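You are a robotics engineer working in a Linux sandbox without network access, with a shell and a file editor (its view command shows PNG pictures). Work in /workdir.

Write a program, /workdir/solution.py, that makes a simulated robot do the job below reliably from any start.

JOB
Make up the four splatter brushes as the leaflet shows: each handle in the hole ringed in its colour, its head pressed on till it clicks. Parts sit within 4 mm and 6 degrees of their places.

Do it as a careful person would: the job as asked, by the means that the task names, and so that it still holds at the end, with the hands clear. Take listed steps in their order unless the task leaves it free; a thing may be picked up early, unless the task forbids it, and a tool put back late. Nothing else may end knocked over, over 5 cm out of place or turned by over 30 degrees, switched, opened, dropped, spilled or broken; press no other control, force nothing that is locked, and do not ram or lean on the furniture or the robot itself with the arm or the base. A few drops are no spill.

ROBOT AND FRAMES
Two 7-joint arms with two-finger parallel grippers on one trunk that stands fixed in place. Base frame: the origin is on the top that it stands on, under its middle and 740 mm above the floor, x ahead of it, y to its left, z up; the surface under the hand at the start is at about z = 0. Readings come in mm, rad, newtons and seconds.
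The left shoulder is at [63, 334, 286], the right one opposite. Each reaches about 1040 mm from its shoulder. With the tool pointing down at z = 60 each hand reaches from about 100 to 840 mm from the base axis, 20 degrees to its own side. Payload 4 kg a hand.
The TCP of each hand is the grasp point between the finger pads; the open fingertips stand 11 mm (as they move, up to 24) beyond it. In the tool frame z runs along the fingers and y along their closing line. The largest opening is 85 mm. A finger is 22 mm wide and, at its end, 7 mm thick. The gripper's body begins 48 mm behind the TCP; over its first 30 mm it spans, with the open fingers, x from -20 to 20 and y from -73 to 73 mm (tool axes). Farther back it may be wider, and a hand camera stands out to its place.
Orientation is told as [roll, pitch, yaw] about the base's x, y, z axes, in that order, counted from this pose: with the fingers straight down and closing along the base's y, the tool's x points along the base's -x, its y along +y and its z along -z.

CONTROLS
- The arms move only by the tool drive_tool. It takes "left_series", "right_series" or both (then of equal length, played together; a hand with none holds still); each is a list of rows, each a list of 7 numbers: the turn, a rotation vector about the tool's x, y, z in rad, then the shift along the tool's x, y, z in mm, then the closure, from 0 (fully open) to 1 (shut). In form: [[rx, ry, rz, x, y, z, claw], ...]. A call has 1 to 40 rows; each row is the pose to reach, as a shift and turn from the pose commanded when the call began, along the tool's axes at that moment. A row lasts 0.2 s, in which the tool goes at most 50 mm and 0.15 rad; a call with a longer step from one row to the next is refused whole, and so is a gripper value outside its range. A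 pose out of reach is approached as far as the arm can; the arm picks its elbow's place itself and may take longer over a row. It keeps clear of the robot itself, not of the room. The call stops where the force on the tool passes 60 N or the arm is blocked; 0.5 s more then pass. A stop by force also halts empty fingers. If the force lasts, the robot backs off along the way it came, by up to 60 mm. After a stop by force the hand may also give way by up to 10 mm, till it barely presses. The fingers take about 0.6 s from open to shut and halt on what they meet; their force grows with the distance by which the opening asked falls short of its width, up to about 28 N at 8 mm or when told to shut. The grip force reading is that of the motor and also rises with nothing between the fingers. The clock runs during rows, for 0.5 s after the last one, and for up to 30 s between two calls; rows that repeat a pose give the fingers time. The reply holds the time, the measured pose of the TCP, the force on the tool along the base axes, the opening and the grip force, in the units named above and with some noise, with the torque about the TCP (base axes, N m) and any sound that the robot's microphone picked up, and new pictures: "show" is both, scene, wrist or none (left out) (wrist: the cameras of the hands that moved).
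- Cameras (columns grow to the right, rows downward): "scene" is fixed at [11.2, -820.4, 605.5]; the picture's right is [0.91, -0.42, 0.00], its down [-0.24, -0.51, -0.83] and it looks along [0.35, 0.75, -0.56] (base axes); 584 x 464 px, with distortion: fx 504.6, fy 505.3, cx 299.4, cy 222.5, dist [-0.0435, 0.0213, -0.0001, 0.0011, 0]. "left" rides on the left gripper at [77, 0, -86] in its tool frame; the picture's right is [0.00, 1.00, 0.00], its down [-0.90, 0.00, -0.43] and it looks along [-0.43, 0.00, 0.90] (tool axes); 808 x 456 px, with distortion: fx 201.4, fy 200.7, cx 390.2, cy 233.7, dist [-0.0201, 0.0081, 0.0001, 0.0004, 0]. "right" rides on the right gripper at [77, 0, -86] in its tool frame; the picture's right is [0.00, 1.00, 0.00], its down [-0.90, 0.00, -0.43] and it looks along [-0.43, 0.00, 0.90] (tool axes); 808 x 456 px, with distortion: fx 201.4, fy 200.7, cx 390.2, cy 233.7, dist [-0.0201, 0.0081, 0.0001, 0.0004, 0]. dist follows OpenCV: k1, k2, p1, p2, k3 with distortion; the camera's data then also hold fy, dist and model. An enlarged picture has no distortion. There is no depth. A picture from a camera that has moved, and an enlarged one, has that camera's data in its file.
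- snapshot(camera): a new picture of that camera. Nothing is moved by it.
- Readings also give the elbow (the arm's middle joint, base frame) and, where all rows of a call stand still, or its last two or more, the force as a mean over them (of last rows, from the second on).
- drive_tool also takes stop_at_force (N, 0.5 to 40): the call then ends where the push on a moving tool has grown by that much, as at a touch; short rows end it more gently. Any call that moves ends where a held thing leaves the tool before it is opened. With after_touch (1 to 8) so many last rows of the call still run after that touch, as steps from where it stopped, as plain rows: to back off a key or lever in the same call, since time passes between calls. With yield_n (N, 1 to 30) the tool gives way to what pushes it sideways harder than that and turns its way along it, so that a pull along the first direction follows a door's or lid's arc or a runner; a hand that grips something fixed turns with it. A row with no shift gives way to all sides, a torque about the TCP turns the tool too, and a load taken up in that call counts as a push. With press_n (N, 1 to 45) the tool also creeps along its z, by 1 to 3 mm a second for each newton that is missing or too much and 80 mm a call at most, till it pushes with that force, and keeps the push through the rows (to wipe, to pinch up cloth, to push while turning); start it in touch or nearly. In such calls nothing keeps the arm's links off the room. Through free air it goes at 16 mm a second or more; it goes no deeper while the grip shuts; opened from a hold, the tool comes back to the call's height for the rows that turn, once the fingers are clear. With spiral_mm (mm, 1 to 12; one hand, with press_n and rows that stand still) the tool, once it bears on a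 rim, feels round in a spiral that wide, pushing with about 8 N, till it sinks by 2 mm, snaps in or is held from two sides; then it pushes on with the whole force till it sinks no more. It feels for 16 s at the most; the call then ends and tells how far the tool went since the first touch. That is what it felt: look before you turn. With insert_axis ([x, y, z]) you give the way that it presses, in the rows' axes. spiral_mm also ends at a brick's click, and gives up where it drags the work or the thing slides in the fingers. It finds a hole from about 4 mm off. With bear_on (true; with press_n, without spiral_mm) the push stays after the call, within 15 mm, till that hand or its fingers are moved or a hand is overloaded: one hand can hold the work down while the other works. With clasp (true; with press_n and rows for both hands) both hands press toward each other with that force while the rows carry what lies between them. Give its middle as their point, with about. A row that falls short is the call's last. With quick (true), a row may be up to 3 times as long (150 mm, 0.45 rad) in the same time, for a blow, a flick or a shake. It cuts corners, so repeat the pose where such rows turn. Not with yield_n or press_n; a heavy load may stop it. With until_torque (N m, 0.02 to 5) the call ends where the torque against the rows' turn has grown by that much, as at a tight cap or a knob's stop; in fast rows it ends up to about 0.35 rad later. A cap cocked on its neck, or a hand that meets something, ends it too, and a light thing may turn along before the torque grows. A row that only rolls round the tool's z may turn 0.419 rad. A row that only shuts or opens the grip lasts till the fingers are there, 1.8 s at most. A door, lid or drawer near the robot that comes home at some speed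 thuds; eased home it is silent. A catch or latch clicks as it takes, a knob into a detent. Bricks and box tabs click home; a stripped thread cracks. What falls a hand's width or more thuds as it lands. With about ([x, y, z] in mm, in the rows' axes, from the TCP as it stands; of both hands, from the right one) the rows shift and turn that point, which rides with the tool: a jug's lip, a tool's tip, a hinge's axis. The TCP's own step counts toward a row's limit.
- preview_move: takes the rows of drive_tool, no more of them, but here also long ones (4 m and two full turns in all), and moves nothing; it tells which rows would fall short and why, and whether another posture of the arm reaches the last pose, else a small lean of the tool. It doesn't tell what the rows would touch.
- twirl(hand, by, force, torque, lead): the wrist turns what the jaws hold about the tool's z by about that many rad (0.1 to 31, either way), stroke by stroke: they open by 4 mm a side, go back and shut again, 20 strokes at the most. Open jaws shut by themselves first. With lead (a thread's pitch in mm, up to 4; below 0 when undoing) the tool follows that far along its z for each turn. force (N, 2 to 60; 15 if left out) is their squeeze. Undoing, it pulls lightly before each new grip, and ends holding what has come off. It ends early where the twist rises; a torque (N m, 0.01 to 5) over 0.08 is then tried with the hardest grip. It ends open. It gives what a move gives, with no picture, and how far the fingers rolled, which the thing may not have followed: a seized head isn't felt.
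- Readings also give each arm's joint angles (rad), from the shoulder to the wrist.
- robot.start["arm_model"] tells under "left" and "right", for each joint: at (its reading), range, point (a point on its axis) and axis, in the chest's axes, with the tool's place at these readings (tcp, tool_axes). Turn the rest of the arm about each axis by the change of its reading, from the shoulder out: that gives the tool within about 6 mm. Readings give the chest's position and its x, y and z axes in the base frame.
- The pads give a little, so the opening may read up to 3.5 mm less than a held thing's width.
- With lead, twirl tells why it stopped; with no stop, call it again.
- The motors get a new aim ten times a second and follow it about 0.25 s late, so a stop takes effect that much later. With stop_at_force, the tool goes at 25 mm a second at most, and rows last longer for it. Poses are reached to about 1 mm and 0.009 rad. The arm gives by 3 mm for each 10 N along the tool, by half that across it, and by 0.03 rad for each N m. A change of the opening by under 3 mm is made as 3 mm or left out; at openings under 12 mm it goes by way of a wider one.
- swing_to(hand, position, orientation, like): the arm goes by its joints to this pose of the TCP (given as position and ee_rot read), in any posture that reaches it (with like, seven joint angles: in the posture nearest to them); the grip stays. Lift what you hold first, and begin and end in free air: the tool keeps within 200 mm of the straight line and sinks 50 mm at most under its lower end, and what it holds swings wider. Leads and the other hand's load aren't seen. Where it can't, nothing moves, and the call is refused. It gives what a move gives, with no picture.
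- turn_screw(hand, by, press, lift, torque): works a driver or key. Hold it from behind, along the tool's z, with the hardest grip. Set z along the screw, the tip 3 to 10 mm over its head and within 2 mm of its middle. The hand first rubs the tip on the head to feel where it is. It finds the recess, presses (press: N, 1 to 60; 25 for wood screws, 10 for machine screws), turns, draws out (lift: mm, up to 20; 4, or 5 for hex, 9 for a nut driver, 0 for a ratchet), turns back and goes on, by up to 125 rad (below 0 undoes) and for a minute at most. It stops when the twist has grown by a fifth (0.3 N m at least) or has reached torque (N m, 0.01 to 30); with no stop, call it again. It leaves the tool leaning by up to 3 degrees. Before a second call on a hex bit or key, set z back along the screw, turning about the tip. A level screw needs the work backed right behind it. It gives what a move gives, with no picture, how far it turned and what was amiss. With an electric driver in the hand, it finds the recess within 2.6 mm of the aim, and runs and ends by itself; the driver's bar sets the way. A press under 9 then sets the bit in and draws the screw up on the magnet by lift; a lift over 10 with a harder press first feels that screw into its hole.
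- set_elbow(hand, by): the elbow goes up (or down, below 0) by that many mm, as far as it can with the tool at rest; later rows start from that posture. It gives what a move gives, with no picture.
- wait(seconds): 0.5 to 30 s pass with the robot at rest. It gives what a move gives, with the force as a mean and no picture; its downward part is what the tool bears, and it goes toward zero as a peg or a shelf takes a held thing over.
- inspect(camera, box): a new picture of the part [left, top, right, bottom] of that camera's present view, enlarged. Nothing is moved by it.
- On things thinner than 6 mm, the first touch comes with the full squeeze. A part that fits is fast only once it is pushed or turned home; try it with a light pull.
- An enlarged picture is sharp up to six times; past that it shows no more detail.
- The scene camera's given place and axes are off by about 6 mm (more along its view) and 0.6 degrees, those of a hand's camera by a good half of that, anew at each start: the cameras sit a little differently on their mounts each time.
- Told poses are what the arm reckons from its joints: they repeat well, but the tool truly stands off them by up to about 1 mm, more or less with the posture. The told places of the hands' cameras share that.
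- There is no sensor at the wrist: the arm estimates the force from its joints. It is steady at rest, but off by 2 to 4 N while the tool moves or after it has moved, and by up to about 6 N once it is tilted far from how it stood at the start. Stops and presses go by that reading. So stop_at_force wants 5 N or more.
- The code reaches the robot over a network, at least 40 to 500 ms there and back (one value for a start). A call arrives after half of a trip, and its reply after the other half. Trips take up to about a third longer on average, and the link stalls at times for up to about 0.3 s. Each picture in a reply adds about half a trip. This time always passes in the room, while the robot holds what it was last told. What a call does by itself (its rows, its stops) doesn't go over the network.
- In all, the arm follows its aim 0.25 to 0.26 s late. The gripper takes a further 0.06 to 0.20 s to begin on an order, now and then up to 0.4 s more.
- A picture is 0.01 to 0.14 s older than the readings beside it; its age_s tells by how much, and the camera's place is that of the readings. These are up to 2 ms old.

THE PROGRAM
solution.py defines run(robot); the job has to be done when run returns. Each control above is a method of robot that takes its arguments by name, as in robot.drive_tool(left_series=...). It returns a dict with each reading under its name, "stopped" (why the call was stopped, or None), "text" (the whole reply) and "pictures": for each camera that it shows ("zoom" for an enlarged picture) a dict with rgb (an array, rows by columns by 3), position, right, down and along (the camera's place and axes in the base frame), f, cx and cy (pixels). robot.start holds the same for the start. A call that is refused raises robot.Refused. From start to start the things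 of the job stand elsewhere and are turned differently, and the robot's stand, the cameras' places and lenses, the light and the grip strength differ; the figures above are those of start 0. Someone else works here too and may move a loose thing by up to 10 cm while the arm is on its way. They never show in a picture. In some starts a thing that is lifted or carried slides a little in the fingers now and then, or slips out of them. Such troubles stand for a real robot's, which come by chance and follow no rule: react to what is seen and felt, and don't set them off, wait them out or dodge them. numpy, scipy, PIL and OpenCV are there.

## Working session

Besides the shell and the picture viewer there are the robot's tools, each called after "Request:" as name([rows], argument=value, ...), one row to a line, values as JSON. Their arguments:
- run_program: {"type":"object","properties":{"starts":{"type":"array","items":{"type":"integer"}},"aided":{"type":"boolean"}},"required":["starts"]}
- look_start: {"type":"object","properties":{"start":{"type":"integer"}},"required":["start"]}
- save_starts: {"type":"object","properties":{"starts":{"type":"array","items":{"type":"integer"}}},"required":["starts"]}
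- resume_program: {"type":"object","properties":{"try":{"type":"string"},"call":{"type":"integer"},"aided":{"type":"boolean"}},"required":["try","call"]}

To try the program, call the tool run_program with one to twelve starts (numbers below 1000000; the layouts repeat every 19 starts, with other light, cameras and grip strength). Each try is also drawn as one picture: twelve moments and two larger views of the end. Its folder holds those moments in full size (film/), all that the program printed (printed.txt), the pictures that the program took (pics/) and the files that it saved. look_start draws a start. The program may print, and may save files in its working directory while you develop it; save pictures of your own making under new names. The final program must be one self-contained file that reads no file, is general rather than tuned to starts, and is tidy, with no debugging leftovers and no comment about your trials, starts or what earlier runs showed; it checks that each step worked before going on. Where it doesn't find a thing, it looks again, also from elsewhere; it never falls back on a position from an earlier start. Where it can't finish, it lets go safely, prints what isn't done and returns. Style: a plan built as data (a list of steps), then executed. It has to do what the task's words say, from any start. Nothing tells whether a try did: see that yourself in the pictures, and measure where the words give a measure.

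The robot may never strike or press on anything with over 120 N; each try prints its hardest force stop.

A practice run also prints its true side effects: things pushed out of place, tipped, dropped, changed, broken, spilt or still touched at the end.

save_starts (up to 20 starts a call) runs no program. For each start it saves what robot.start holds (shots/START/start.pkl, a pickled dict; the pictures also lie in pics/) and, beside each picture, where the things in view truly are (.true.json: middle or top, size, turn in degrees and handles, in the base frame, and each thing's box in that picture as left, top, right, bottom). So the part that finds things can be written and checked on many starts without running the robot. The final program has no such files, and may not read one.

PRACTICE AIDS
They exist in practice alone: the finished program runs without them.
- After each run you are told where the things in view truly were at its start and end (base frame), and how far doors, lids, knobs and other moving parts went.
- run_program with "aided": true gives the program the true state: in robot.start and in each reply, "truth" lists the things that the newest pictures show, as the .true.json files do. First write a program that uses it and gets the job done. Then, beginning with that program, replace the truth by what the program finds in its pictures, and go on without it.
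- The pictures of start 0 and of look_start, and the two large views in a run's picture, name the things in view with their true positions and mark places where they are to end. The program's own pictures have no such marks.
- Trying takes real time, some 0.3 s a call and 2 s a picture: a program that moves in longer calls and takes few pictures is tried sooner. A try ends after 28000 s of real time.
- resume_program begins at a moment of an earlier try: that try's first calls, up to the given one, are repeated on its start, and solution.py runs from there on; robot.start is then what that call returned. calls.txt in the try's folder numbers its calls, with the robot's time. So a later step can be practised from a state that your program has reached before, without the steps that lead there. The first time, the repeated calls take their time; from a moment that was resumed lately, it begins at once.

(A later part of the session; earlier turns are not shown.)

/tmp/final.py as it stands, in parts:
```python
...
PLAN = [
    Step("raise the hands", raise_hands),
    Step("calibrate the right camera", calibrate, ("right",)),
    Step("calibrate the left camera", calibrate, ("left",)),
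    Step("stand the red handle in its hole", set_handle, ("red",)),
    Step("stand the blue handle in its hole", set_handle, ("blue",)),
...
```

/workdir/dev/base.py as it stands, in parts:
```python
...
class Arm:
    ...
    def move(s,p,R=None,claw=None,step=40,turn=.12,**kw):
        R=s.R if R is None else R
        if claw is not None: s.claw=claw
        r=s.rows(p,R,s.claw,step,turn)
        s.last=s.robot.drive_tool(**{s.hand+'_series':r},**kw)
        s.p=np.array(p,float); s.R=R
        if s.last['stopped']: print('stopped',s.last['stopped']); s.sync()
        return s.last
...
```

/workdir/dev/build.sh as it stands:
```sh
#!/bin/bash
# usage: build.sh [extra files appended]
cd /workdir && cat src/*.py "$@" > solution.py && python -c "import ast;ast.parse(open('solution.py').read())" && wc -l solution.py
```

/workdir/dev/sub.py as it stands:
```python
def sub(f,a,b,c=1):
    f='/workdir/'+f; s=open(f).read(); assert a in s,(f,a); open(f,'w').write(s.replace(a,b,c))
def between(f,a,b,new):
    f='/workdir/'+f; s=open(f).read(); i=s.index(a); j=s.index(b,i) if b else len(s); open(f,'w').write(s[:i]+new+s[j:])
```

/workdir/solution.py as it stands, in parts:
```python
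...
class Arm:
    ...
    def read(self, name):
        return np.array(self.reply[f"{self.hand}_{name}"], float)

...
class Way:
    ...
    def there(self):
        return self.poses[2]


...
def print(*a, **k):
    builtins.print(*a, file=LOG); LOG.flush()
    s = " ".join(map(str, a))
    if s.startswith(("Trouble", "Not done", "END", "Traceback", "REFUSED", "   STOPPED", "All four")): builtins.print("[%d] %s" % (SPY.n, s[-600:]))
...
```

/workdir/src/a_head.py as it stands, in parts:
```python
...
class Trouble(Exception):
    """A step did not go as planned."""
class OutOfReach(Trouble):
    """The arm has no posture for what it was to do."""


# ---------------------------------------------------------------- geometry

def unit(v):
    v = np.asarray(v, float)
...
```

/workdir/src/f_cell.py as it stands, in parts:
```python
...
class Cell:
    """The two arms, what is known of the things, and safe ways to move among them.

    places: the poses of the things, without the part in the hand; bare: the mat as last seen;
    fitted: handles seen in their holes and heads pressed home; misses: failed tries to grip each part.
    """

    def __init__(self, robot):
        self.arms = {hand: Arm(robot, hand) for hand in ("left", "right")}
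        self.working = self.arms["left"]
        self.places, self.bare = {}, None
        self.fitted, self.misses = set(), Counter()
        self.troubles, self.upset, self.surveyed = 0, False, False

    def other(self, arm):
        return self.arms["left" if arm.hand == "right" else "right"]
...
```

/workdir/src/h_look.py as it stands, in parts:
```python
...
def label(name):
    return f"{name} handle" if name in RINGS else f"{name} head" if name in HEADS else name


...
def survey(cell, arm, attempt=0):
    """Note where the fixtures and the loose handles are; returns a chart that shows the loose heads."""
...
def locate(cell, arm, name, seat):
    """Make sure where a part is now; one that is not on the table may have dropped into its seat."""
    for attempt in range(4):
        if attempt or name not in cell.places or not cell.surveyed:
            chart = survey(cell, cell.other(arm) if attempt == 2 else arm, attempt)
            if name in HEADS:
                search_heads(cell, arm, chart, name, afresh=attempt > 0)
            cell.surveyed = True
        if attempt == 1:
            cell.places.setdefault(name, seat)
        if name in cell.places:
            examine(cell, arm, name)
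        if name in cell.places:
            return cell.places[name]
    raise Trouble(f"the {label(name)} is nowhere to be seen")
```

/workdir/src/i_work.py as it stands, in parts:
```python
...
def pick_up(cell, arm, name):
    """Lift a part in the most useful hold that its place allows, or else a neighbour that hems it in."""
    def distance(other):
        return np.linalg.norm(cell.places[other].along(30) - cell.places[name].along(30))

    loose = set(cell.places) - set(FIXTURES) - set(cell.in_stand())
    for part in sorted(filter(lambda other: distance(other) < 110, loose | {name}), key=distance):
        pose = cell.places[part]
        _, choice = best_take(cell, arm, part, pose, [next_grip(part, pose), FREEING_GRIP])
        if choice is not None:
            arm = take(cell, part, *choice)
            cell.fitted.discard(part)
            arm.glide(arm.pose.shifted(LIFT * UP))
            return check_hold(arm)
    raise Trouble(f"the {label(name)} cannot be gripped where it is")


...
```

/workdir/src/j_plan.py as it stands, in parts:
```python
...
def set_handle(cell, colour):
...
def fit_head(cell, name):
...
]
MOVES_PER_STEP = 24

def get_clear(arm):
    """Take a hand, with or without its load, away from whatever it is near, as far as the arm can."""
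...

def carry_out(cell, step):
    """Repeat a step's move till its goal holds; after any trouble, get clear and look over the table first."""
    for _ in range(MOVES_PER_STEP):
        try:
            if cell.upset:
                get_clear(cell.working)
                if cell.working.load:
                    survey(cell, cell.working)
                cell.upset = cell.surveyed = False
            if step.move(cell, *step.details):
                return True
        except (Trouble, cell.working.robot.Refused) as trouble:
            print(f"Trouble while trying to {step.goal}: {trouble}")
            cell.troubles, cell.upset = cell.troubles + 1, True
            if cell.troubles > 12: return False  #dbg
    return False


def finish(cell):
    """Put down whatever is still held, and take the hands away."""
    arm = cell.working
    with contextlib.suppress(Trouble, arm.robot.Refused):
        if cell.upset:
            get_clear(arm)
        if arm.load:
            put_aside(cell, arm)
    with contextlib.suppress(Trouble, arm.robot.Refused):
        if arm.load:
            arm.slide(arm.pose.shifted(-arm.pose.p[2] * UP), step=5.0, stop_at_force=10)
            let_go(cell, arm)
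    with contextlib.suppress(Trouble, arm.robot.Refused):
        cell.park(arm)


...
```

```bash
cd /workdir && python - <<'E'
exec(open('/workdir/dev/sub.py').read())
sub('src/a_head.py','''    """The arm has no posture for what it was to do."""
''','''    """The arm has no posture for what it was to do."""


class DeadEnd(Trouble):
    """A part cannot be found or gripped, though every way was tried."""
''')
sub('src/h_look.py','raise Trouble(f"the {label(name)} is nowhere','raise DeadEnd(f"the {label(name)} is nowhere')
sub('src/i_work.py','raise Trouble(f"the {label(name)} cannot be gripped where','raise DeadEnd(f"the {label(name)} cannot be gripped where')
sub('src/j_plan.py','MOVES_PER_STEP = 24','MOVES_PER_STEP, DEAD_ENDS_PER_STEP = 40, 5')
between('src/j_plan.py','def carry_out(','def finish(','''def carry_out(cell, step):
    """Repeat a step's move till its goal holds; after any trouble, get clear and look over the table first."""
    dead_ends = 0
    for _ in range(MOVES_PER_STEP):
        try:
            if cell.upset:
                get_clear(cell.working)
                if cell.working.load:
                    survey(cell, cell.working)
                cell.upset = cell.surveyed = False
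            if step.move(cell, *step.details):
                return True
        except cell.mishaps as trouble:
            print(f"Trouble while trying to {step.goal}: {trouble}")
            cell.troubles, cell.upset = cell.troubles + 1, True
            dead_ends += isinstance(trouble, DeadEnd)
            if dead_ends == DEAD_ENDS_PER_STEP:
                break
            if cell.troubles > 12: return False  #dbg
    return False


''')
sub('src/j_plan.py','contextlib.suppress(Trouble, arm.robot.Refused)','contextlib.suppress(*cell.mishaps)',9)
sub('src/f_cell.py','''        self.troubles, self.upset, self.surveyed = 0, False, False
''','''        self.troubles, self.upset, self.surveyed = 0, False, False
        self.mishaps = (Trouble, robot.Refused, ValueError)
''')
sub('src/f_cell.py','''misses: failed tries to grip each part.
''','''misses: failed tries to grip each part;
    mishaps: what is worth another try, a fit that has too little to go on included.
''')
E
dev/final.sh && grep -n -i -E "dbg|debug|trial|start [0-9]|truth|aided|open\(" solution.py; sed -n '/^# -* the job/,$p' solution.py; cp solution.py old/final_v1.py
```

```text
undefined set()
1777 lines; over 120: 0 max 120
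# ---------------------------------------------------------------- the job
# Each move brings its step nearer to its goal, and returns True only once the goal is seen to hold.

def raise_hands(cell):
    """Take both hands up and in, clear of whatever is on the table."""
    for arm in cell.arms.values():
        x, y, z = arm.pose.p
        arm.slide(Pose(np.array([min(x, 430), y, max(z, 380)]), arm.pose.R), step=40)
    return all(arm.pose.p[2] > 330 for arm in cell.arms.values())


def set_handle(cell, colour):
    if ready_to_deliver(cell.working, colour):
        insert_handle(cell, cell.working, colour)
    elif cell.working.load:
        put_aside(cell, cell.working)
    elif sits(locate(cell, cell.arms["left"], colour, seat(cell, colour)), seat(cell, colour)):
        cell.fitted.add(colour)
    else:
        pick_up(cell, cell.arms["left"], colour)
    return colour in cell.fitted


def fit_head(cell, name):
    colour = BRUSHES[name]
    if colour not in cell.fitted:
        set_handle(cell, colour)
    elif ready_to_deliver(cell.working, name):
        mount_head(cell, cell.working, name, colour)
    elif cell.working.load:
        put_aside(cell, cell.working)
    else:
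        pose = locate(cell, cell.arms["right"], name, seat(cell, name))
        place = seat(cell, name)
        twist = np.arcsin(abs(pose.R[:, 0] @ place.R[:, 1])) * HEADS[name].bladed
        if name in cell.fitted and sits(pose, place) and twist < 0.17:
            return True
        if sits(pose, place, above=9):
            reseat_head(cell, cell.arms["right"], name, place)
        else:
            pick_up(cell, cell.arms["right"], name)
    return False


@dataclass(frozen=True)
class Step:
    goal: str
    move: object
    details: tuple = ()


PLAN = [
    Step("raise the hands", raise_hands),
    Step("calibrate the right camera", calibrate, ("right",)),
    Step("calibrate the left camera", calibrate, ("left",)),
    Step("stand the red handle in its hole", set_handle, ("red",)),
    Step("stand the blue handle in its hole", set_handle, ("blue",)),
    Step("stand the black handle in its hole", set_handle, ("black",)),
    Step("stand the yellow handle in its hole", set_handle, ("yellow",)),
    Step("press the flat head onto the red handle", fit_head, ("flat",)),
    Step("press the stencil head onto the blue handle", fit_head, ("stencil",)),
    Step("press the fan head onto the black handle", fit_head, ("fan",)),
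    Step("press the round head onto the yellow handle", fit_head, ("round",)),
    Step("check the flat brush once more", fit_head, ("flat",)),
    Step("check the stencil brush once more", fit_head, ("stencil",)),
    Step("check the fan brush once more", fit_head, ("fan",)),
]
MOVES_PER_STEP, DEAD_ENDS_PER_STEP = 40, 5


def get_clear(arm):
    """Take a hand, with or without its load, away from whatever it is near, as far as the arm can."""
    if arm.load and arm.width < 1.8:
        arm.load = None
    with contextlib.suppress(OutOfReach):
        if arm.load:
            arm.glide(arm.pose.shifted(np.clip(260 - arm.pose.p[2], 0, LIFT + 30) * UP))
        elif arm.pose.p[2] < 230:
            draw_back(arm)
    if not arm.load:
        arm.grip(FULL_OPENING)


def carry_out(cell, step):
    """Repeat a step's move till its goal holds; after any trouble, get clear and look over the table first."""
    dead_ends = 0
    for _ in range(MOVES_PER_STEP):
        try:
            if cell.upset:
                get_clear(cell.working)
                if cell.working.load:
                    survey(cell, cell.working)
                cell.upset = cell.surveyed = False
            if step.move(cell, *step.details):
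                return True
        except cell.mishaps as trouble:
            print(f"Trouble while trying to {step.goal}: {trouble}")
            cell.troubles, cell.upset = cell.troubles + 1, True
            dead_ends += isinstance(trouble, DeadEnd)
            if dead_ends == DEAD_ENDS_PER_STEP:
                break
    return False


def finish(cell):
    """Put down whatever is still held, and take the hands away."""
    arm = cell.working
    with contextlib.suppress(*cell.mishaps):
        if cell.upset:
            get_clear(arm)
        if arm.load:
            put_aside(cell, arm)
    with contextlib.suppress(*cell.mishaps):
        if arm.load:
            arm.slide(arm.pose.shifted(-arm.pose.p[2] * UP), step=5.0, stop_at_force=10)
            let_go(cell, arm)
    with contextlib.suppress(*cell.mishaps):
        cell.park(arm)


def run(robot):
    cell = Cell(robot)
    undone = list(itertools.dropwhile(lambda step: carry_out(cell, step), PLAN))
    finish(cell)
    for step in undone:
        print(f"Not done: {step.goal}")
    if not undone:
        print("All four brushes are made up.")
```

```bash
cd /workdir && python - <<'E'
exec(open('/workdir/dev/sub.py').read())
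sub('src/j_plan.py','''def set_handle(cell, colour):
''','''def set_handle(cell, colour):
    """Fetch a handle, put it in its hole, or see that it stands there."""
''')
sub('src/j_plan.py','''def fit_head(cell, name):
''','''def fit_head(cell, name):
    """Fetch a head, stand it on the mat for a better hold, press it on, or see that it is home and square."""
''')
sub('src/j_plan.py','''class Step:
''','''class Step:
    """A goal in words, and the move that works towards it."""
''')
E
dev/final.sh; cp solution.py old/final_v1.py
```

```text
undefined set()
1780 lines; over 120: 0 max 120
```

Request:
run_program(starts=[200,201,202,203,204,205,206,207,208,209,210,211])

```text
start 200: the program ran to its end; ended at 1770 s after 653 calls; force stops 0; side effects: none; picture: runs/045_start200/film.png
truly, at the start (base frame, mm): brush stand middle [263.0, 93.0, 26.0], turned -165.0 degrees; red brush handle middle [415.0, 298.0, 25.0], turned 162.0 degrees; blue brush handle middle [317.0, 331.0, 25.0], turned 162.0 degrees; black brush handle middle [465.0, 282.0, 25.0], turned 162.0 degrees; yellow brush handle middle [366.0, 315.0, 25.0], turned 162.0 degrees; flat brush head middle [410.0, -146.0, 14.0], turned 170.0 degrees; stencil brush head middle [483.0, -184.0, 9.0], turned -82.0 degrees; fan brush head middle [299.0, -238.0, 13.0], turned -67.0 degrees; round brush head middle [372.0, -91.0, 7.0], turned -97.0 degrees; handle board middle [390.0, 306.0, 13.0], turned -108.0 degrees; brush head board middle [385.0, -205.0, 9.0], turned -90.0 degrees; brush leaflet middle [642.0, 65.0, 133.0], turned -87.0 degrees
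truly, at the end (base frame, mm): brush stand middle [263.0, 93.0, 26.0], turned -165.0 degrees; red brush handle middle [350.0, 117.0, 74.0], turned -126.0 degrees; blue brush handle middle [292.0, 101.0, 74.0], turned 53.0 degrees; black brush handle middle [234.0, 85.0, 74.0], turned 51.0 degrees; yellow brush handle middle [177.0, 69.0, 74.0], turned 51.0 degrees; flat brush head middle [350.0, 117.0, 143.0], turned -165.0 degrees; stencil brush head middle [292.0, 101.0, 141.0], turned -83.0 degrees; fan brush head middle [234.0, 85.0, 143.0], turned -165.0 degrees; round brush head middle [176.0, 69.0, 145.0], turned 15.0 degrees
Trouble while trying to press the fan head onto the black handle: the swing was stopped: stopped (right hand): the held thing left the tool; the commanded pose is now the measured one
Trouble while trying to press the fan head onto the black handle: the right hand was stopped: stopped in row 5 (right hand): the held thing left the tool; the commanded pose is now the measured one
Trouble while trying to press the fan head onto the black handle: the swing was stopped: stopped (right hand): the held thing left the tool; the commanded pose is now the measured one
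All four brushes are made up.

start 201: the program ran to its end; ended at 1504 s after 562 calls; force stops 0; side effects: none; picture: runs/045_start201/film.png
truly, at the start (base frame, mm): brush stand middle [312.0, -109.0, 26.0], turned -173.0 degrees; red brush handle middle [378.0, 185.0, 25.0], turned -178.0 degrees; blue brush handle middle [274.0, 181.0, 25.0], turned -178.0 degrees; black brush handle middle [429.0, 187.0, 25.0], turned -178.0 degrees; yellow brush handle middle [326.0, 183.0, 25.0], turned -178.0 degrees; flat brush head middle [278.0, -324.0, 15.0], turned -7.0 degrees; stencil brush head middle [203.0, -361.0, 9.0], turned -9.0 degrees; fan brush head middle [332.0, -366.0, 15.0], turned -49.0 degrees; round brush head middle [396.0, -309.0, 15.0], turned 30.0 degrees; brush head board middle [331.0, -374.0, 9.0], turned -99.0 degrees; brush leaflet middle [589.0, -107.0, 133.0], turned -92.0 degrees; handle board middle [351.0, 183.0, 13.0], turned -88.0 degrees
truly, at the end (base frame, mm): brush stand middle [312.0, -109.0, 26.0], turned -173.0 degrees; red brush handle middle [401.0, -99.0, 74.0], turned -114.0 degrees; blue brush handle middle [342.0, -106.0, 74.0], turned -22.0 degrees; black brush handle middle [282.0, -113.0, 74.0], turned -116.0 degrees; yellow brush handle middle [222.0, -120.0, 74.0], turned -115.0 degrees; flat brush head middle [401.0, -99.0, 143.0], turned -173.0 degrees; stencil brush head middle [342.0, -106.0, 141.0], turned -17.0 degrees; fan brush head middle [282.0, -113.0, 143.0], turned -175.0 degrees; round brush head middle [222.0, -120.0, 145.0], turned -104.0 degrees; pink silk middle [63.0, 659.0, 17.0], its own corners [[88.0, 721.0, 0.0], [102.0, 591.0, 0.0], [-7.0, 559.0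, 0.0], [-4.0, 772.0, 2.0]], 43% lying open
Trouble while trying to press the flat head onto the red handle: the right hand was stopped: stopped in row 7 (right hand): the held thing left the tool; the commanded pose is now the measured one
All four brushes are made up.

start 202: the program ran to its end; ended at 1716 s after 601 calls; force stops 0; side effects: none; picture: runs/045_start202/film.png
truly, at the start (base frame, mm): brush stand middle [285.0, -12.0, 26.0], turned -11.0 degrees; red brush handle middle [320.0, 262.0, 25.0], turned 148.0 degrees; blue brush handle middle [232.0, 317.0, 25.0], turned 148.0 degrees; black brush handle middle [364.0, 235.0, 25.0], turned 148.0 degrees; yellow brush handle middle [276.0, 290.0, 25.0], turned 148.0 degrees; flat brush head middle [405.0, -271.0, 15.0], turned 89.0 degrees; stencil brush head middle [313.0, -224.0, 17.0], turned -152.0 degrees; fan brush head middle [321.0, -306.0, 16.0], turned -62.0 degrees; round brush head middle [238.0, -292.0, 11.0], turned 154.0 degrees; brush leaflet middle [592.0, -88.0, 133.0], turned -87.0 degrees; brush head board middle [338.0, -279.0, 9.0], turned -78.0 degrees; handle board middle [298.0, 276.0, 13.0], turned -122.0 degrees
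truly, at the end (base frame, mm): brush stand middle [285.0, -12.0, 26.0], turned -11.0 degrees; red brush handle middle [197.0, 5.0, 74.0], turned -154.0 degrees; blue brush handle middle [255.0, -6.0, 74.0], turned 142.0 degrees; black brush handle middle [314.0, -17.0, 74.0], turned -129.0 degrees; yellow brush handle middle [374.0, -28.0, 74.0], turned -108.0 degrees; flat brush head middle [197.0, 5.0, 143.0], turned -10.0 degrees; stencil brush head middle [255.0, -6.0, 142.0], turned 57.0 degrees; fan brush head middle [314.0, -17.0, 143.0], turned -12.0 degrees; round brush head middle [374.0, -28.0, 145.0], turned 93.0 degrees
All four brushes are made up.

start 203: the program ran to its end; ended at 1619 s after 565 calls; force stops 0; side effects: none; picture: runs/045_start203/film.png
truly, at the start (base frame, mm): brush stand middle [300.0, -151.0, 26.0], turned 29.0 degrees; red brush handle middle [314.0, 161.0, 25.0], turned -179.0 degrees; blue brush handle middle [210.0, 160.0, 25.0], turned -179.0 degrees; black brush handle middle [366.0, 161.0, 25.0], turned -179.0 degrees; yellow brush handle middle [262.0, 160.0, 25.0], turned -179.0 degrees; flat brush head middle [376.0, -371.0, 7.0], turned -11.0 degrees; stencil brush head middle [290.0, -402.0, 17.0], turned -67.0 degrees; fan brush head middle [319.0, -350.0, 15.0], turned -29.0 degrees; round brush head middle [272.0, -299.0, 15.0], turned 60.0 degrees; brush leaflet middle [564.0, -67.0, 133.0], turned -89.0 degrees; brush head board middle [259.0, -354.0, 9.0], turned -93.0 degrees; handle board middle [288.0, 160.0, 13.0], turned -89.0 degrees
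truly, at the end (base frame, mm): brush stand middle [300.0, -151.0, 26.0], turned 29.0 degrees; red brush handle middle [221.0, -195.0, 74.0], turned -140.0 degrees; blue brush handle middle [273.0, -166.0, 74.0], turned -136.0 degrees; black brush handle middle [326.0, -137.0, 74.0], turned -138.0 degrees; yellow brush handle middle [379.0, -108.0, 74.0], turned -114.0 degrees; flat brush head middle [221.0, -195.0, 143.0], turned -151.0 degrees; stencil brush head middle [273.0, -166.0, 141.0], turned -12.0 degrees; fan brush head middle [326.0, -137.0, 143.0], turned 29.0 degrees; round brush head middle [378.0, -108.0, 145.0], turned 120.0 degrees
All four brushes are made up.

start 204: the program ran to its end; ended at 1693 s after 582 calls; force stops 0; side effects: none; picture: runs/045_start204/film.png
truly, at the start (base frame, mm): brush stand middle [301.0, -20.0, 26.0], turned -115.0 degrees; red brush handle middle [371.0, 243.0, 25.0], turned 162.0 degrees; blue brush handle middle [273.0, 276.0, 25.0], turned 162.0 degrees; black brush handle middle [421.0, 227.0, 25.0], turned 162.0 degrees; yellow brush handle middle [322.0, 260.0, 25.0], turned 162.0 degrees; flat brush head middle [457.0, -318.0, 15.0], turned -69.0 degrees; stencil brush head middle [387.0, -375.0, 15.0], turned -58.0 degrees; fan brush head middle [324.0, -224.0, 11.0], turned 68.0 degrees; round brush head middle [307.0, -310.0, 13.0], turned 57.0 degrees; brush leaflet middle [640.0, -138.0, 133.0], turned -95.0 degrees; brush head board middle [398.0, -295.0, 9.0], turned -103.0 degrees; handle board middle [346.0, 251.0, 13.0], turned -108.0 degrees
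truly, at the end (base frame, mm): brush stand middle [301.0, -20.0, 26.0], turned -115.0 degrees; red brush handle middle [338.0, 61.0, 74.0], turned -144.0 degrees; blue brush handle middle [313.0, 7.0, 74.0], turned 10.0 degrees; black brush handle middle [288.0, -48.0, 74.0], turned 13.0 degrees; yellow brush handle middle [263.0, -102.0, 74.0], turned 10.0 degrees; flat brush head middle [338.0, 61.0, 143.0], turned -115.0 degrees; stencil brush head middle [313.0, 6.0, 141.0], turned -9.0 degrees; fan brush head middle [288.0, -48.0, 143.0], turned -115.0 degrees; round brush head middle [263.0, -102.0, 145.0], turned 24.0 degrees; pink silk middle [113.0, 709.0, 17.0], its own corners [[138.0, 771.0, 0.0], [152.0, 641.0, 0.0], [43.0, 609.0, 0.0], [46.0, 822.0, 2.0]], 43% lying open
Trouble while trying to press the stencil head onto the blue handle: the swing was stopped: stopped (right hand): the held thing left the tool; the commanded pose is now the measured one
Trouble while trying to press the stencil head onto the blue handle: the swing was stopped: stopped (right hand): the held thing left the tool; the commanded pose is now the measured one
All four brushes are made up.

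start 205: the program ran to its end; ended at 1523 s after 545 calls; force stops 0; side effects: none; picture: runs/045_start205/film.png
truly, at the start (base frame, mm): brush stand middle [292.0, 42.0, 26.0], turned -146.0 degrees; red brush handle middle [411.0, 301.0, 25.0], turned 173.0 degrees; blue brush handle middle [307.0, 314.0, 25.0], turned 173.0 degrees; black brush handle middle [462.0, 294.0, 25.0], turned 173.0 degrees; yellow brush handle middle [359.0, 308.0, 25.0], turned 173.0 degrees; flat brush head middle [471.0, -171.0, 7.0], turned 58.0 degrees; stencil brush head middle [381.0, -278.0, 17.0], turned -38.0 degrees; fan brush head middle [280.0, -296.0, 11.0], turned -128.0 degrees; round brush head middle [322.0, -264.0, 15.0], turned -109.0 degrees; brush leaflet middle [618.0, -52.0, 133.0], turned -87.0 degrees; handle board middle [384.0, 304.0, 13.0], turned -97.0 degrees; brush head board middle [381.0, -299.0, 9.0], turned -80.0 degrees
truly, at the end (base frame, mm): brush stand middle [292.0, 42.0, 26.0], turned -146.0 degrees; red brush handle middle [366.0, 92.0, 74.0], turned -91.0 degrees; blue brush handle middle [316.0, 59.0, 74.0], turned 2.0 degrees; black brush handle middle [267.0, 26.0, 74.0], turned 23.0 degrees; yellow brush handle middle [217.0, -9.0, 74.0], turned 70.0 degrees; flat brush head middle [366.0, 92.0, 143.0], turned -146.0 degrees; stencil brush head middle [316.0, 59.0, 141.0], turned -81.0 degrees; fan brush head middle [267.0, 26.0, 143.0], turned -146.0 degrees; round brush head middle [217.0, -8.0, 145.0], turned -55.0 degrees; pink silk middle [113.0, 759.0, 17.0], its own corners [[138.0, 821.0, 0.0], [152.0, 691.0, 0.0], [43.0, 659.0, 0.0], [46.0, 872.0, 2.0]], 43% lying open
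All four brushes are made up.

start 206: the program ran to its end; ended at 1310 s after 494 calls; force stops 0; side effects: none; picture: runs/045_start206/film.png
truly, at the start (base frame, mm): brush stand middle [405.0, -55.0, 26.0], turned -45.0 degrees; red brush handle middle [419.0, 214.0, 25.0], turned -177.0 degrees; blue brush handle middle [315.0, 208.0, 25.0], turned -177.0 degrees; black brush handle middle [471.0, 217.0, 25.0], turned -177.0 degrees; yellow brush handle middle [367.0, 211.0, 25.0], turned -177.0 degrees; flat brush head middle [299.0, -347.0, 15.0], turned 150.0 degrees; stencil brush head middle [287.0, -283.0, 14.0], turned 131.0 degrees; fan brush head middle [380.0, -273.0, 15.0], turned 158.0 degrees; round brush head middle [466.0, -359.0, 12.0], turned -37.0 degrees; handle board middle [393.0, 212.0, 13.0], turned -87.0 degrees; brush head board middle [378.0, -300.0, 9.0], turned -90.0 degrees; brush leaflet middle [637.0, -90.0, 133.0], turned -91.0 degrees
truly, at the end (base frame, mm): brush stand middle [405.0, -55.0, 26.0], turned -45.0 degrees; red brush handle middle [342.0, 8.0, 74.0], turned -143.0 degrees; blue brush handle middle [384.0, -34.0, 74.0], turned 37.0 degrees; black brush handle middle [426.0, -76.0, 74.0], turned -144.0 degrees; yellow brush handle middle [469.0, -118.0, 74.0], turned 35.0 degrees; flat brush head middle [341.0, 8.0, 143.0], turned 135.0 degrees; stencil brush head middle [384.0, -34.0, 141.0], turned 47.0 degrees; fan brush head middle [426.0, -76.0, 143.0], turned 134.0 degrees; round brush head middle [469.0, -118.0, 145.0], turned 119.0 degrees
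All four brushes are made up.

start 207: the program ran to its end; ended at 1585 s after 552 calls; force stops 0; side effects: none; picture: runs/045_start207/film.png
truly, at the start (base frame, mm): brush stand middle [382.0, -104.0, 26.0], turned -98.0 degrees; red brush handle middle [364.0, 192.0, 25.0], turned 168.0 degrees; blue brush handle middle [262.0, 215.0, 25.0], turned 168.0 degrees; black brush handle middle [415.0, 181.0, 25.0], turned 168.0 degrees; yellow brush handle middle [313.0, 204.0, 25.0], turned 168.0 degrees; flat brush head middle [318.0, -370.0, 15.0], turned 101.0 degrees; stencil brush head middle [413.0, -438.0, 16.0], turned -39.0 degrees; fan brush head middle [433.0, -276.0, 7.0], turned 5.0 degrees; round brush head middle [397.0, -350.0, 16.0], turned -69.0 degrees; brush head board middle [320.0, -380.0, 9.0], turned -77.0 degrees; brush leaflet middle [613.0, -110.0, 133.0], turned -92.0 degrees; handle board middle [338.0, 198.0, 13.0], turned -102.0 degrees
truly, at the end (base frame, mm): brush stand middle [382.0, -104.0, 26.0], turned -98.0 degrees; red brush handle middle [395.0, -16.0, 74.0], turned -109.0 degrees; blue brush handle middle [386.0, -75.0, 74.0], turned -13.0 degrees; black brush handle middle [378.0, -134.0, 74.0], turned -20.0 degrees; yellow brush handle middle [369.0, -193.0, 74.0], turned -15.0 degrees; flat brush head middle [395.0, -16.0, 143.0], turned -98.0 degrees; stencil brush head middle [386.0, -75.0, 141.0], turned 12.0 degrees; fan brush head middle [378.0, -134.0, 143.0], turned -99.0 degrees; round brush head middle [369.0, -193.0, 145.0], turned -94.0 degrees; pink silk middle [113.0, 659.0, 17.0], its own corners [[138.0, 721.0, 0.0], [152.0, 591.0, 0.0], [43.0, 559.0, 0.0], [46.0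, 772.0, 2.0]], 43% lying open
Trouble while trying to press the stencil head onto the blue handle: the stencil head is no longer where it was
Trouble while trying to press the stencil head onto the blue handle: the swing was stopped: stopped (right hand): the held thing left the tool; the commanded pose is now the measured one
All four brushes are made up.

start 208: the program ran to its end; ended at 1434 s after 526 calls; force stops 0; side effects: none; picture: runs/045_start208/film.png
truly, at the start (base frame, mm): brush stand middle [337.0, -56.0, 26.0], turned 45.0 degrees; red brush handle middle [416.0, 251.0, 25.0], turned 174.0 degrees; blue brush handle middle [312.0, 263.0, 25.0], turned 174.0 degrees; black brush handle middle [467.0, 246.0, 25.0], turned 174.0 degrees; yellow brush handle middle [364.0, 257.0, 25.0], turned 174.0 degrees; flat brush head middle [442.0, -391.0, 7.0], turned 88.0 degrees; stencil brush head middle [245.0, -311.0, 9.0], turned -93.0 degrees; fan brush head middle [490.0, -294.0, 11.0], turned 122.0 degrees; round brush head middle [341.0, -309.0, 15.0], turned -149.0 degrees; handle board middle [389.0, 254.0, 13.0], turned -96.0 degrees; brush head board middle [391.0, -288.0, 9.0], turned -90.0 degrees; brush leaflet middle [645.0, 47.0, 133.0], turned -86.0 degrees
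truly, at the end (base frame, mm): brush stand middle [337.0, -56.0, 26.0], turned 45.0 degrees; red brush handle middle [273.0, -120.0, 74.0], turned -163.0 degrees; blue brush handle middle [316.0, -78.0, 74.0], turned -124.0 degrees; black brush handle middle [358.0, -35.0, 74.0], turned -142.0 degrees; yellow brush handle middle [401.0, 7.0, 74.0], turned -121.0 degrees; flat brush head middle [273.0, -120.0, 144.0], turned 44.0 degrees; stencil brush head middle [316.0, -78.0, 141.0], turned 137.0 degrees; fan brush head middle [358.0, -35.0, 143.0], turned 45.0 degrees; round brush head middle [401.0, 7.0, 145.0], turned 114.0 degrees; pink silk middle [113.0, 709.0, 17.0], its own corners [[138.0, 771.0, 0.0], [152.0, 641.0, 0.0], [43.0, 609.0, 0.0], [46.0, 822.0, 2.0]], 43% lying open
All four brushes are made up.

start 209: the program ran to its end; ended at 1454 s after 541 calls; force stops 0; side effects: none; picture: runs/045_start209/film.png
truly, at the start (base frame, mm): brush stand middle [359.0, -95.0, 26.0], turned 77.0 degrees; red brush handle middle [415.0, 154.0, 25.0], turned 158.0 degrees; blue brush handle middle [318.0, 192.0, 25.0], turned 158.0 degrees; black brush handle middle [463.0, 135.0, 25.0], turned 158.0 degrees; yellow brush handle middle [366.0, 173.0, 25.0], turned 158.0 degrees; flat brush head middle [316.0, -303.0, 7.0], turned -123.0 degrees; stencil brush head middle [388.0, -374.0, 17.0], turned 150.0 degrees; fan brush head middle [497.0, -367.0, 13.0], turned 83.0 degrees; round brush head middle [316.0, -464.0, 7.0], turned 139.0 degrees; brush leaflet middle [652.0, -36.0, 133.0], turned -93.0 degrees; handle board middle [390.0, 163.0, 13.0], turned -112.0 degrees
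truly, at the end (base frame, mm): brush stand middle [359.0, -95.0, 26.0], turned 77.0 degrees; red brush handle middle [339.0, -182.0, 74.0], turned -64.0 degrees; blue brush handle middle [353.0, -124.0, 74.0], turned -19.0 degrees; black brush handle middle [366.0, -66.0, 74.0], turned -134.0 degrees; yellow brush handle middle [379.0, -7.0, 74.0], turned -136.0 degrees; flat brush head middle [339.0, -183.0, 143.0], turned -104.0 degrees; stencil brush head middle [353.0, -124.0, 141.0], turned 160.0 degrees; fan brush head middle [366.0, -66.0, 143.0], turned 77.0 degrees; round brush head middle [379.0, -8.0, 145.0], turned 150.0 degrees; pink silk middle [113.0, 659.0, 17.0], its own corners [[138.0, 721.0, 0.0], [152.0, 591.0, 0.0], [43.0, 559.0, 0.0], [46.0, 772.0, 2.0]], 43% lying open
All four brushes are made up.

start 210: the program ran to its end; ended at 2023 s after 712 calls; force stops 0; side effects: none; picture: runs/045_start210/film.png
truly, at the start (base frame, mm): brush stand middle [200.0, 101.0, 26.0], turned 126.0 degrees; red brush handle middle [292.0, 386.0, 25.0], turned 158.0 degrees; blue brush handle middle [196.0, 425.0, 25.0], turned 158.0 degrees; black brush handle middle [341.0, 367.0, 25.0], turned 158.0 degrees; yellow brush handle middle [244.0, 406.0, 25.0], turned 158.0 degrees; flat brush head middle [198.0, -88.0, 10.0], turned -152.0 degrees; stencil brush head middle [252.0, -232.0, 17.0], turned -57.0 degrees; fan brush head middle [200.0, -174.0, 13.0], turned -39.0 degrees; round brush head middle [414.0, -214.0, 7.0], turned -168.0 degrees; brush leaflet middle [549.0, 13.0, 133.0], turned -88.0 degrees; handle board middle [267.0, 396.0, 13.0], turned -112.0 degrees; brush head board middle [285.0, -182.0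, 9.0], turned -98.0 degrees
truly, at the end (base frame, mm): brush stand middle [200.0, 101.0, 26.0], turned 126.0 degrees; red brush handle middle [252.0, 28.0, 74.0], turned -128.0 degrees; blue brush handle middle [217.0, 77.0, 74.0], turned -151.0 degrees; black brush handle middle [182.0, 126.0, 74.0], turned -150.0 degrees; yellow brush handle middle [147.0, 174.0, 74.0], turned -167.0 degrees; flat brush head middle [252.0, 28.0, 143.0], turned 125.0 degrees; stencil brush head middle [217.0, 77.0, 141.0], turned -149.0 degrees; fan brush head middle [182.0, 125.0, 143.0], turned 126.0 degrees; round brush head middle [147.0, 174.0, 144.0], turned -100.0 degrees
Trouble while trying to stand the yellow handle in its hole: the yellow handle does not go into its hole
Trouble while trying to stand the yellow handle in its hole: the yellow handle does not go into its hole
Trouble while trying to press the stencil head onto the blue handle: the stencil head is no longer where it was
All four brushes are made up.

start 211: the program ran to its end; ended at 1366 s after 522 calls; force stops 0; side effects: none; picture: runs/045_start211/film.png
truly, at the start (base frame, mm): brush stand middle [296.0, 37.0, 26.0], turned 162.0 degrees; red brush handle middle [422.0, 378.0, 25.0], turned 174.0 degrees; blue brush handle middle [318.0, 388.0, 25.0], turned 174.0 degrees; black brush handle middle [473.0, 373.0, 25.0], turned 174.0 degrees; yellow brush handle middle [370.0, 383.0, 25.0], turned 174.0 degrees; flat brush head middle [384.0, -228.0, 13.0], turned 58.0 degrees; stencil brush head middle [307.0, -102.0, 17.0], turned 63.0 degrees; fan brush head middle [314.0, -173.0, 14.0], turned -102.0 degrees; round brush head middle [488.0, -142.0,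 9.0], turned -49.0 degrees; handle board middle [395.0, 380.0, 13.0], turned -96.0 degrees; brush head board middle [385.0, -155.0, 9.0], turned -90.0 degrees; brush leaflet middle [633.0, 88.0, 133.0], turned -89.0 degrees
truly, at the end (base frame, mm): brush stand middle [296.0, 37.0, 26.0], turned 162.0 degrees; red brush handle middle [381.0, 9.0, 74.0], turned -138.0 degrees; blue brush handle middle [325.0, 28.0, 74.0], turned 16.0 degrees; black brush handle middle [268.0, 47.0, 74.0], turned 44.0 degrees; yellow brush handle middle [211.0, 66.0, 74.0], turned 35.0 degrees; flat brush head middle [381.0, 9.0, 143.0], turned 161.0 degrees; stencil brush head middle [325.0, 28.0, 141.0], turned -109.0 degrees; fan brush head middle [268.0, 47.0, 143.0], turned 162.0 degrees; round brush head middle [211.0, 66.0, 145.0], turned -110.0 degrees
All four brushes are made up.
```

View /workdir/runs/045_start210/film.png

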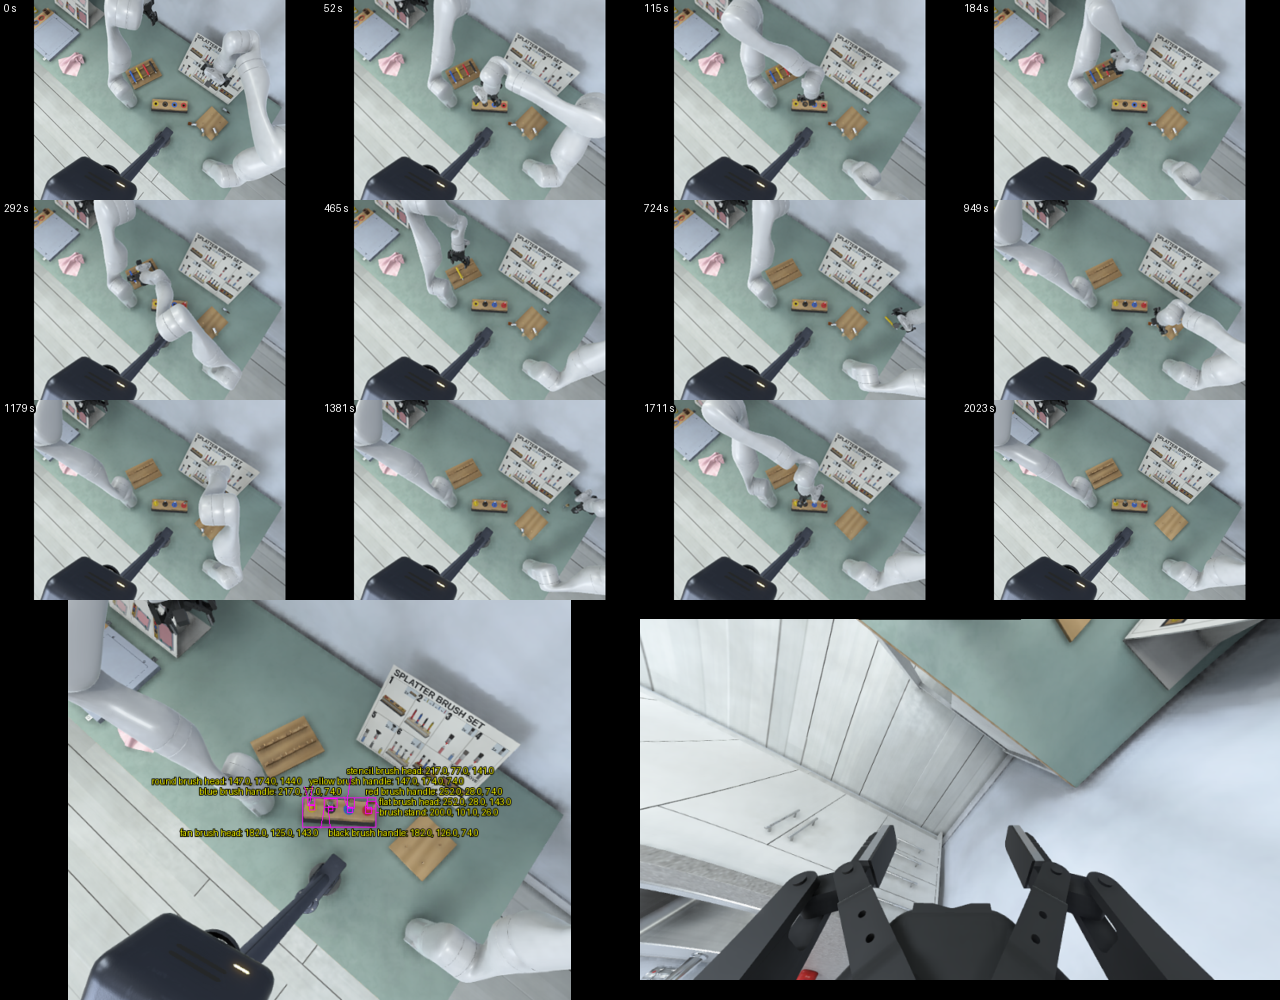

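```bash
cd /workdir; ls runs/045_start210 runs/045_start210/pics | head -20; ls runs/045_start210/pics | wc -l; sed -n 195,262p runs/045_start210/calls.txt | tr '\n' ';' | cut -c1-2500; du -sh runs; df -h /workdir | tail -1
```

```text
runs/045_start210:
calls.txt
film
film.png
pics
printed.txt
solution.py

runs/045_start210/pics:
000_left.json
000_left.png
000_right.json
000_right.png
000_scene.json
000_scene.png
007_zoom.json
007_zoom.png
011_zoom.json
011_zoom.png
014_zoom.json
340
195 572.0 s swing_to;196 579.9 s swing_to;197 580.2 s inspect;198 587.0 s swing_to;199 591.0 s swing_to;200 592.4 s swing_to;201 594.5 s drive_tool;202 595.5 s drive_tool;203 595.8 s inspect;204 597.7 s drive_tool;205 600.2 s drive_tool;206 601.4 s drive_tool;207 601.7 s inspect;208 603.6 s drive_tool;209 606.1 s drive_tool;210 607.3 s drive_tool;211 607.6 s inspect;212 609.5 s drive_tool;213 610.5 s drive_tool;214 612.8 s drive_tool;215 614.0 s drive_tool;216 618.5 s drive_tool;217 623.6 s swing_to;218 627.0 s swing_to;219 630.0 s swing_to;220 630.3 s inspect;221 633.6 s swing_to;222 633.9 s inspect;223 639.6 s swing_to;224 639.9 s inspect;225 647.3 s swing_to;226 650.0 s swing_to;227 652.4 s drive_tool;228 652.7 s inspect;229 655.2 s drive_tool;230 658.9 s drive_tool;231 659.9 s drive_tool;232 661.5 s drive_tool;233 664.1 s drive_tool;234 665.9 s drive_tool;235 667.7 s drive_tool;236 670.4 s swing_to;237 673.1 s swing_to;238 675.4 s swing_to;239 677.4 s swing_to;240 677.7 s inspect;241 686.1 s swing_to;242 694.5 s swing_to;243 694.8 s inspect;244 698.1 s swing_to;245 698.4 s inspect;246 710.4 s swing_to;247 714.9 s swing_to;248 719.4 s swing_to;249 721.9 s swing_to;250 724.3 s swing_to;251 724.6 s inspect;252 731.8 s swing_to;253 732.2 s inspect;254 739.3 s swing_to;255 739.6 s inspect;256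 751.2 s swing_to;257 758.6 s swing_to;258 761.0 s drive_tool;259 761.3 s inspect;260 764.1 s drive_tool;261 765.9 s drive_tool;262 769.1 s drive_tool;
6.4G	runs
/dev/vda        252G  8.0G   74G  10% /
```

```bash
cd /workdir && cat > /tmp/short.py <<'E'
PLAN[:] = PLAN[:7]
QUIET = ("fixture", "sighted")
E
bash dev/build.sh dev/trace.py /tmp/short.py
```

```text
1864 solution.py
```

Request:
run_program(starts=[210], aided=true)

```text
start 210: the program ran to its end; ended at 604 s after 201 calls; force stops 0; side effects: none; picture: runs/046_start210/film.png
truly, at the start (base frame, mm): brush stand middle [200.0, 101.0, 26.0], turned 126.0 degrees; red brush handle middle [292.0, 386.0, 25.0], turned 158.0 degrees; blue brush handle middle [196.0, 425.0, 25.0], turned 158.0 degrees; black brush handle middle [341.0, 367.0, 25.0], turned 158.0 degrees; yellow brush handle middle [244.0, 406.0, 25.0], turned 158.0 degrees; flat brush head middle [198.0, -88.0, 10.0], turned -152.0 degrees; stencil brush head middle [252.0, -232.0, 17.0], turned -57.0 degrees; fan brush head middle [200.0, -174.0, 13.0], turned -39.0 degrees; round brush head middle [414.0, -214.0, 7.0], turned -168.0 degrees; brush leaflet middle [549.0, 13.0, 133.0], turned -88.0 degrees; handle board middle [267.0, 396.0, 13.0], turned -112.0 degrees; brush head board middle [285.0, -182.0, 9.0], turned -98.0 degrees
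truly, at the end (base frame, mm): brush stand middle [200.0, 101.0, 26.0], turned 126.0 degrees; red brush handle middle [252.0, 28.0, 74.0], turned -127.0 degrees; blue brush handle middle [218.0, 77.0, 74.0], turned -157.0 degrees; black brush handle middle [182.0, 126.0, 74.0], turned -152.0 degrees; yellow brush handle middle [147.0, 174.0, 74.0], turned -128.0 degrees; flat brush head middle [198.0, -88.0, 10.0], turned -152.0 degrees; stencil brush head middle [252.0, -232.0, 17.0], turned -57.0 degrees; fan brush head middle [200.0, -174.0, 13.0], turned -39.0 degrees; round brush head middle [414.0, -214.0, 7.0], turned -168.0 degrees
[201] All four brushes are made up.
[201] END 201 calls 53 pics 604.2 s; cpu 57
```

```bash
cd /workdir && cut -c1-230 runs/046_start210/log.txt
```

```text
[18 p6 52s] calibrated stand 0.0 at [199.6 100.9  -0.2] tilt 0.0 yaw 125.7 err [-0.4 -0.1] true tilt 0 yaw 126.0
[39 p13 126s] calibrated stand 0.0 at [199.5 101.6   0. ] tilt 0.0 yaw 125.4 err [-0.5  0.6] true tilt 0 yaw 126.0
[44 p15 142s] follow stand [0.73 0.73 0.44] at [199.2 102.   -0. ] tilt 0.0 yaw 125.3 err [-0.8  1. ] true tilt 0 yaw 126.0
[52 p18 175s] examine red [0.53 1.   1.  ] at [291.7 386.2  24.6] tilt 89.8 yaw -21.7 err [-0.3  0.2 -0.4] true tilt 90 yaw 158.0
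[56 p19 187s] pregrasp red [ 0.63  1.    3.9  60.    0.18 -0.1  -0.45] at [292.  386.6  24.5] tilt 89.8 yaw -21.7 err [ 0.   0.6 -0.5] true tilt 90 yaw 158.0
[58 p19 192s] shut red [14.   0.2  2.6  0.9] at [292.  386.6  24.5] tilt 89.8 yaw -21.7 err [ 0.   0.6 -0.5] true tilt 90 yaw 158.0
[63 p20 205s] gauge red [ 0.74  0.32  0.09 -0.52  0.58] at [251.4  28.4 131.8] tilt 0.6 yaw -32.3 err [-0.6 -0.6 -0.2] true tilt 0 yaw -127.0
[63 p20 205s] ring stand [ 0.87 -0.44  0.45 -0.28] at [199.4 101.   -0.3] tilt 0.0 yaw 125.2 err [-0.6 -0. ] true tilt 0 yaw 126.0
   slide 65 [ -0.08  -0.49 -43.55] left [ 0.02 -0.69 -2.95] [0.12 0.01 0.17] [1.6 1.1 7.1]
[65 p20 211s] insert red [-0.05  1.6   1.1   7.1 ] at [251.3  28.2  73.5] tilt 0.1 yaw -32.5 err [-0.7  0.2  0.5] true tilt 1 yaw -127.0
[77 p23 242s] upright red 0.27 at [251.7  28.4  73.3] tilt 0.1 yaw -32.5 err [-0.3  0.4 -0.7] true tilt 0 yaw -127.0
[84 p26 263s] examine blue [0.47 1.   1.  ] at [195.5 424.5  25.4] tilt 90.4 yaw -21.6 err [-0.5 -0.5  0.4] true tilt 90 yaw 158.0
[87 p27 275s] pregrasp blue [  0.58   1.     8.3  125.    -0.29   0.14  -0.18] at [195.2 424.8  25.6] tilt 90.4 yaw -21.7 err [-0.8 -0.2  0.6] true tilt 90 yaw 158.0
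[89 p27 280s] shut blue [13.7  2.3 -0.2 -0.1] at [195.2 424.8  25.6] tilt 90.4 yaw -21.7 err [ 0.2 -0.2  0.6] true tilt 90 yaw 158.0
[95 p28 306s] gauge blue [ 0.76  0.54  0.11  0.43 -0.32] at [340.2 171.4  56.2] tilt 90.2 yaw -33.9 err [-0.8  0.4  0.2] true tilt 90 yaw 147.0
[97 p28 312s] down blue [0.82 1.5  0.6  0.1 ] at [341.  172.5   7.2] tilt 90.3 yaw -34.4 err [-0.  -0.5  0.2] true tilt 90 yaw 146.0
   slide 100 [14.98 21.25 36.73] left [-0.92 -0.95 -0.07] [0. 0. 0.] [-0.4  0.6 -1.9]
[110 p31 343s] examine blue [0.52 1.   1.  ] at [342.  173.1   6.6] tilt 89.7 yaw -34.4 err [-0.   0.1 -0.4] true tilt 90 yaw 146.0
[114 p32 356s] pregrasp blue [ 0.66  1.    3.1  52.   -0.04 -0.14 -0.46] at [342.4 173.4   6.4] tilt 89.7 yaw -34.2 err [ 0.4  0.4 -0.6] true tilt 90 yaw 146.0
[116 p32 361s] shut blue [13.7  0.4  1.7  1.1] at [342.4 173.4   6.4] tilt 89.7 yaw -34.2 err [ 0.4  0.4 -0.6] true tilt 90 yaw 146.0
[121 p33 375s] gauge blue [ 0.67 -0.74  0.47  0.55 -0.67] at [216.7  76.8 133.1] tilt 0.7 yaw -54.5 err [-0.3 -1.2  0.1] true tilt 1 yaw -157.0
[121 p33 375s] ring stand [ 0.86 -0.36  0.72  0.17] at [199.1 100.9   0.2] tilt 0.0 yaw 125.4 err [-0.9 -0.1] true tilt 0 yaw 126.0
   slide 123 [  0.1    0.23 -43.53] left [-0.2  -0.07 -2.53] [0.24 0.13 0.4 ] [1.4 0.6 6.3]
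[123 p33 381s] insert blue [-0.47  1.4   0.6   6.3 ] at [216.7  76.5  73.6] tilt 0.3 yaw -54.9 err [-0.3 -0.5  0.6] true tilt 0 yaw -157.0
   slide 127 [ 0.  0. 25.] left [-0.6  0.  -1.3] [-0.03  0.05 -0.  ] [ 1.5  0.8 -0.2]
[136 p36 414s] upright blue 0.3 at [217.5  77.6  73.5] tilt 0.6 yaw -54.9 err [-0.5  0.6 -0.5] true tilt 0 yaw -157.0
[142 p39 434s] examine black [0.47 1.   1.  ] at [340.5 367.5  25. ] tilt 89.5 yaw -21.7 err [-0.5  0.5  0. ] true tilt 90 yaw 158.0
[145 p40 446s] pregrasp black [ 0.56  1.    1.2  52.    0.02 -0.2   0.03] at [340.6 367.5  24.8] tilt 89.5 yaw -21.6 err [-0.4  0.5 -0.2] true tilt 90 yaw 158.0
[147 p40 451s] shut black [14.  -0.5  3.3  0.7] at [340.6 367.5  24.8] tilt 89.5 yaw -21.6 err [ 0.6 -0.5 -0.2] true tilt 90 yaw 159.0
[152 p41 465s] gauge black [ 0.73 -0.37 -0.03  0.94 -0.84] at [181.8 126.  131.6] tilt 1.1 yaw -54.6 err [-0.2 -0.  -0.4] true tilt 0 yaw -152.0
[152 p41 465s] ring stand [ 0.79 -0.44  0.49  0.27] at [199.4 100.9   0.3] tilt 0.0 yaw 125.3 err [-0.6 -0.1] true tilt 0 yaw 126.0
   slide 154 [  0.71   0.04 -42.15] left [ 0.71  0.04 -1.95] [ 0.07 -0.33 -0.02] [0.8 1.  6.5]
[154 p41 471s] insert black [-1.05  0.8   1.    6.5 ] at [181.2 125.3  73.1] tilt 0.3 yaw -54.6 err [-0.8  0.3  0.1] true tilt 1 yaw -152.0
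[166 p44 502s] upright black 0.28 at [182.  126.2  73.6] tilt 0.2 yaw -54.7 err [ 0.   0.2 -0.4] true tilt 0 yaw -152.0
[173 p47 523s] examine yellow [0.51 1.   1.  ] at [243.7 405.4  25.3] tilt 89.9 yaw -21.6 err [-0.3 -0.6  0.3] true tilt 90 yaw 158.0
[176 p48 536s] pregrasp yellow [ 0.53  1.    6.62 60.    0.24 -0.26 -0.52] at [243.9 405.9  25.1] tilt 89.9 yaw -21.9 err [-0.1 -0.1  0.1] true tilt 90 yaw 158.0
[178 p48 541s] shut yellow [14.  -0.3  3.2  2.2] at [243.9 405.9  25.1] tilt 89.9 yaw -21.9 err [-0.1 -0.1  0.1] true tilt 90 yaw 158.0
[183 p49 555s] gauge yellow [ 0.74 -1.03  0.2   1.43 -1.31] at [147.2 174.2 132.6] tilt 1.3 yaw -32.1 err [-0.8 -0.8 -0.4] true tilt 0 yaw -128.0
[183 p49 555s] ring stand [ 0.74 -0.65  1.04  0.29] at [199.  100.4   0.3] tilt 0.0 yaw 125.2 err [-1.  -0.6] true tilt 0 yaw 126.0
   slide 185 [ -0.33   0.16 -43.18] left [-0.23  0.36 -1.98] [ 0.04 -0.19  0.36] [0.2 3.5 6.8]
[185 p49 561s] insert yellow [-1.02  0.2   3.5   6.8 ] at [147.2 173.7  73.2] tilt 0.2 yaw -32.4 err [-0.8 -0.3  0.2] true tilt 1 yaw -128.0
   slide 188 [34.92 16.17 23.32] left [-0.88  0.77 -0.48] [0.   0.13 0.02] [-0.9  1.9 -0.2]
[198 p52 595s] upright yellow 0.33 at [146.9 174.1  74.6] tilt 0.1 yaw -32.5 err [-0.1  0.1  0.6] true tilt 0 yaw -128.0
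All four brushes are made up.
END 201 calls 53 pics 604.2 s; cpu 57
```

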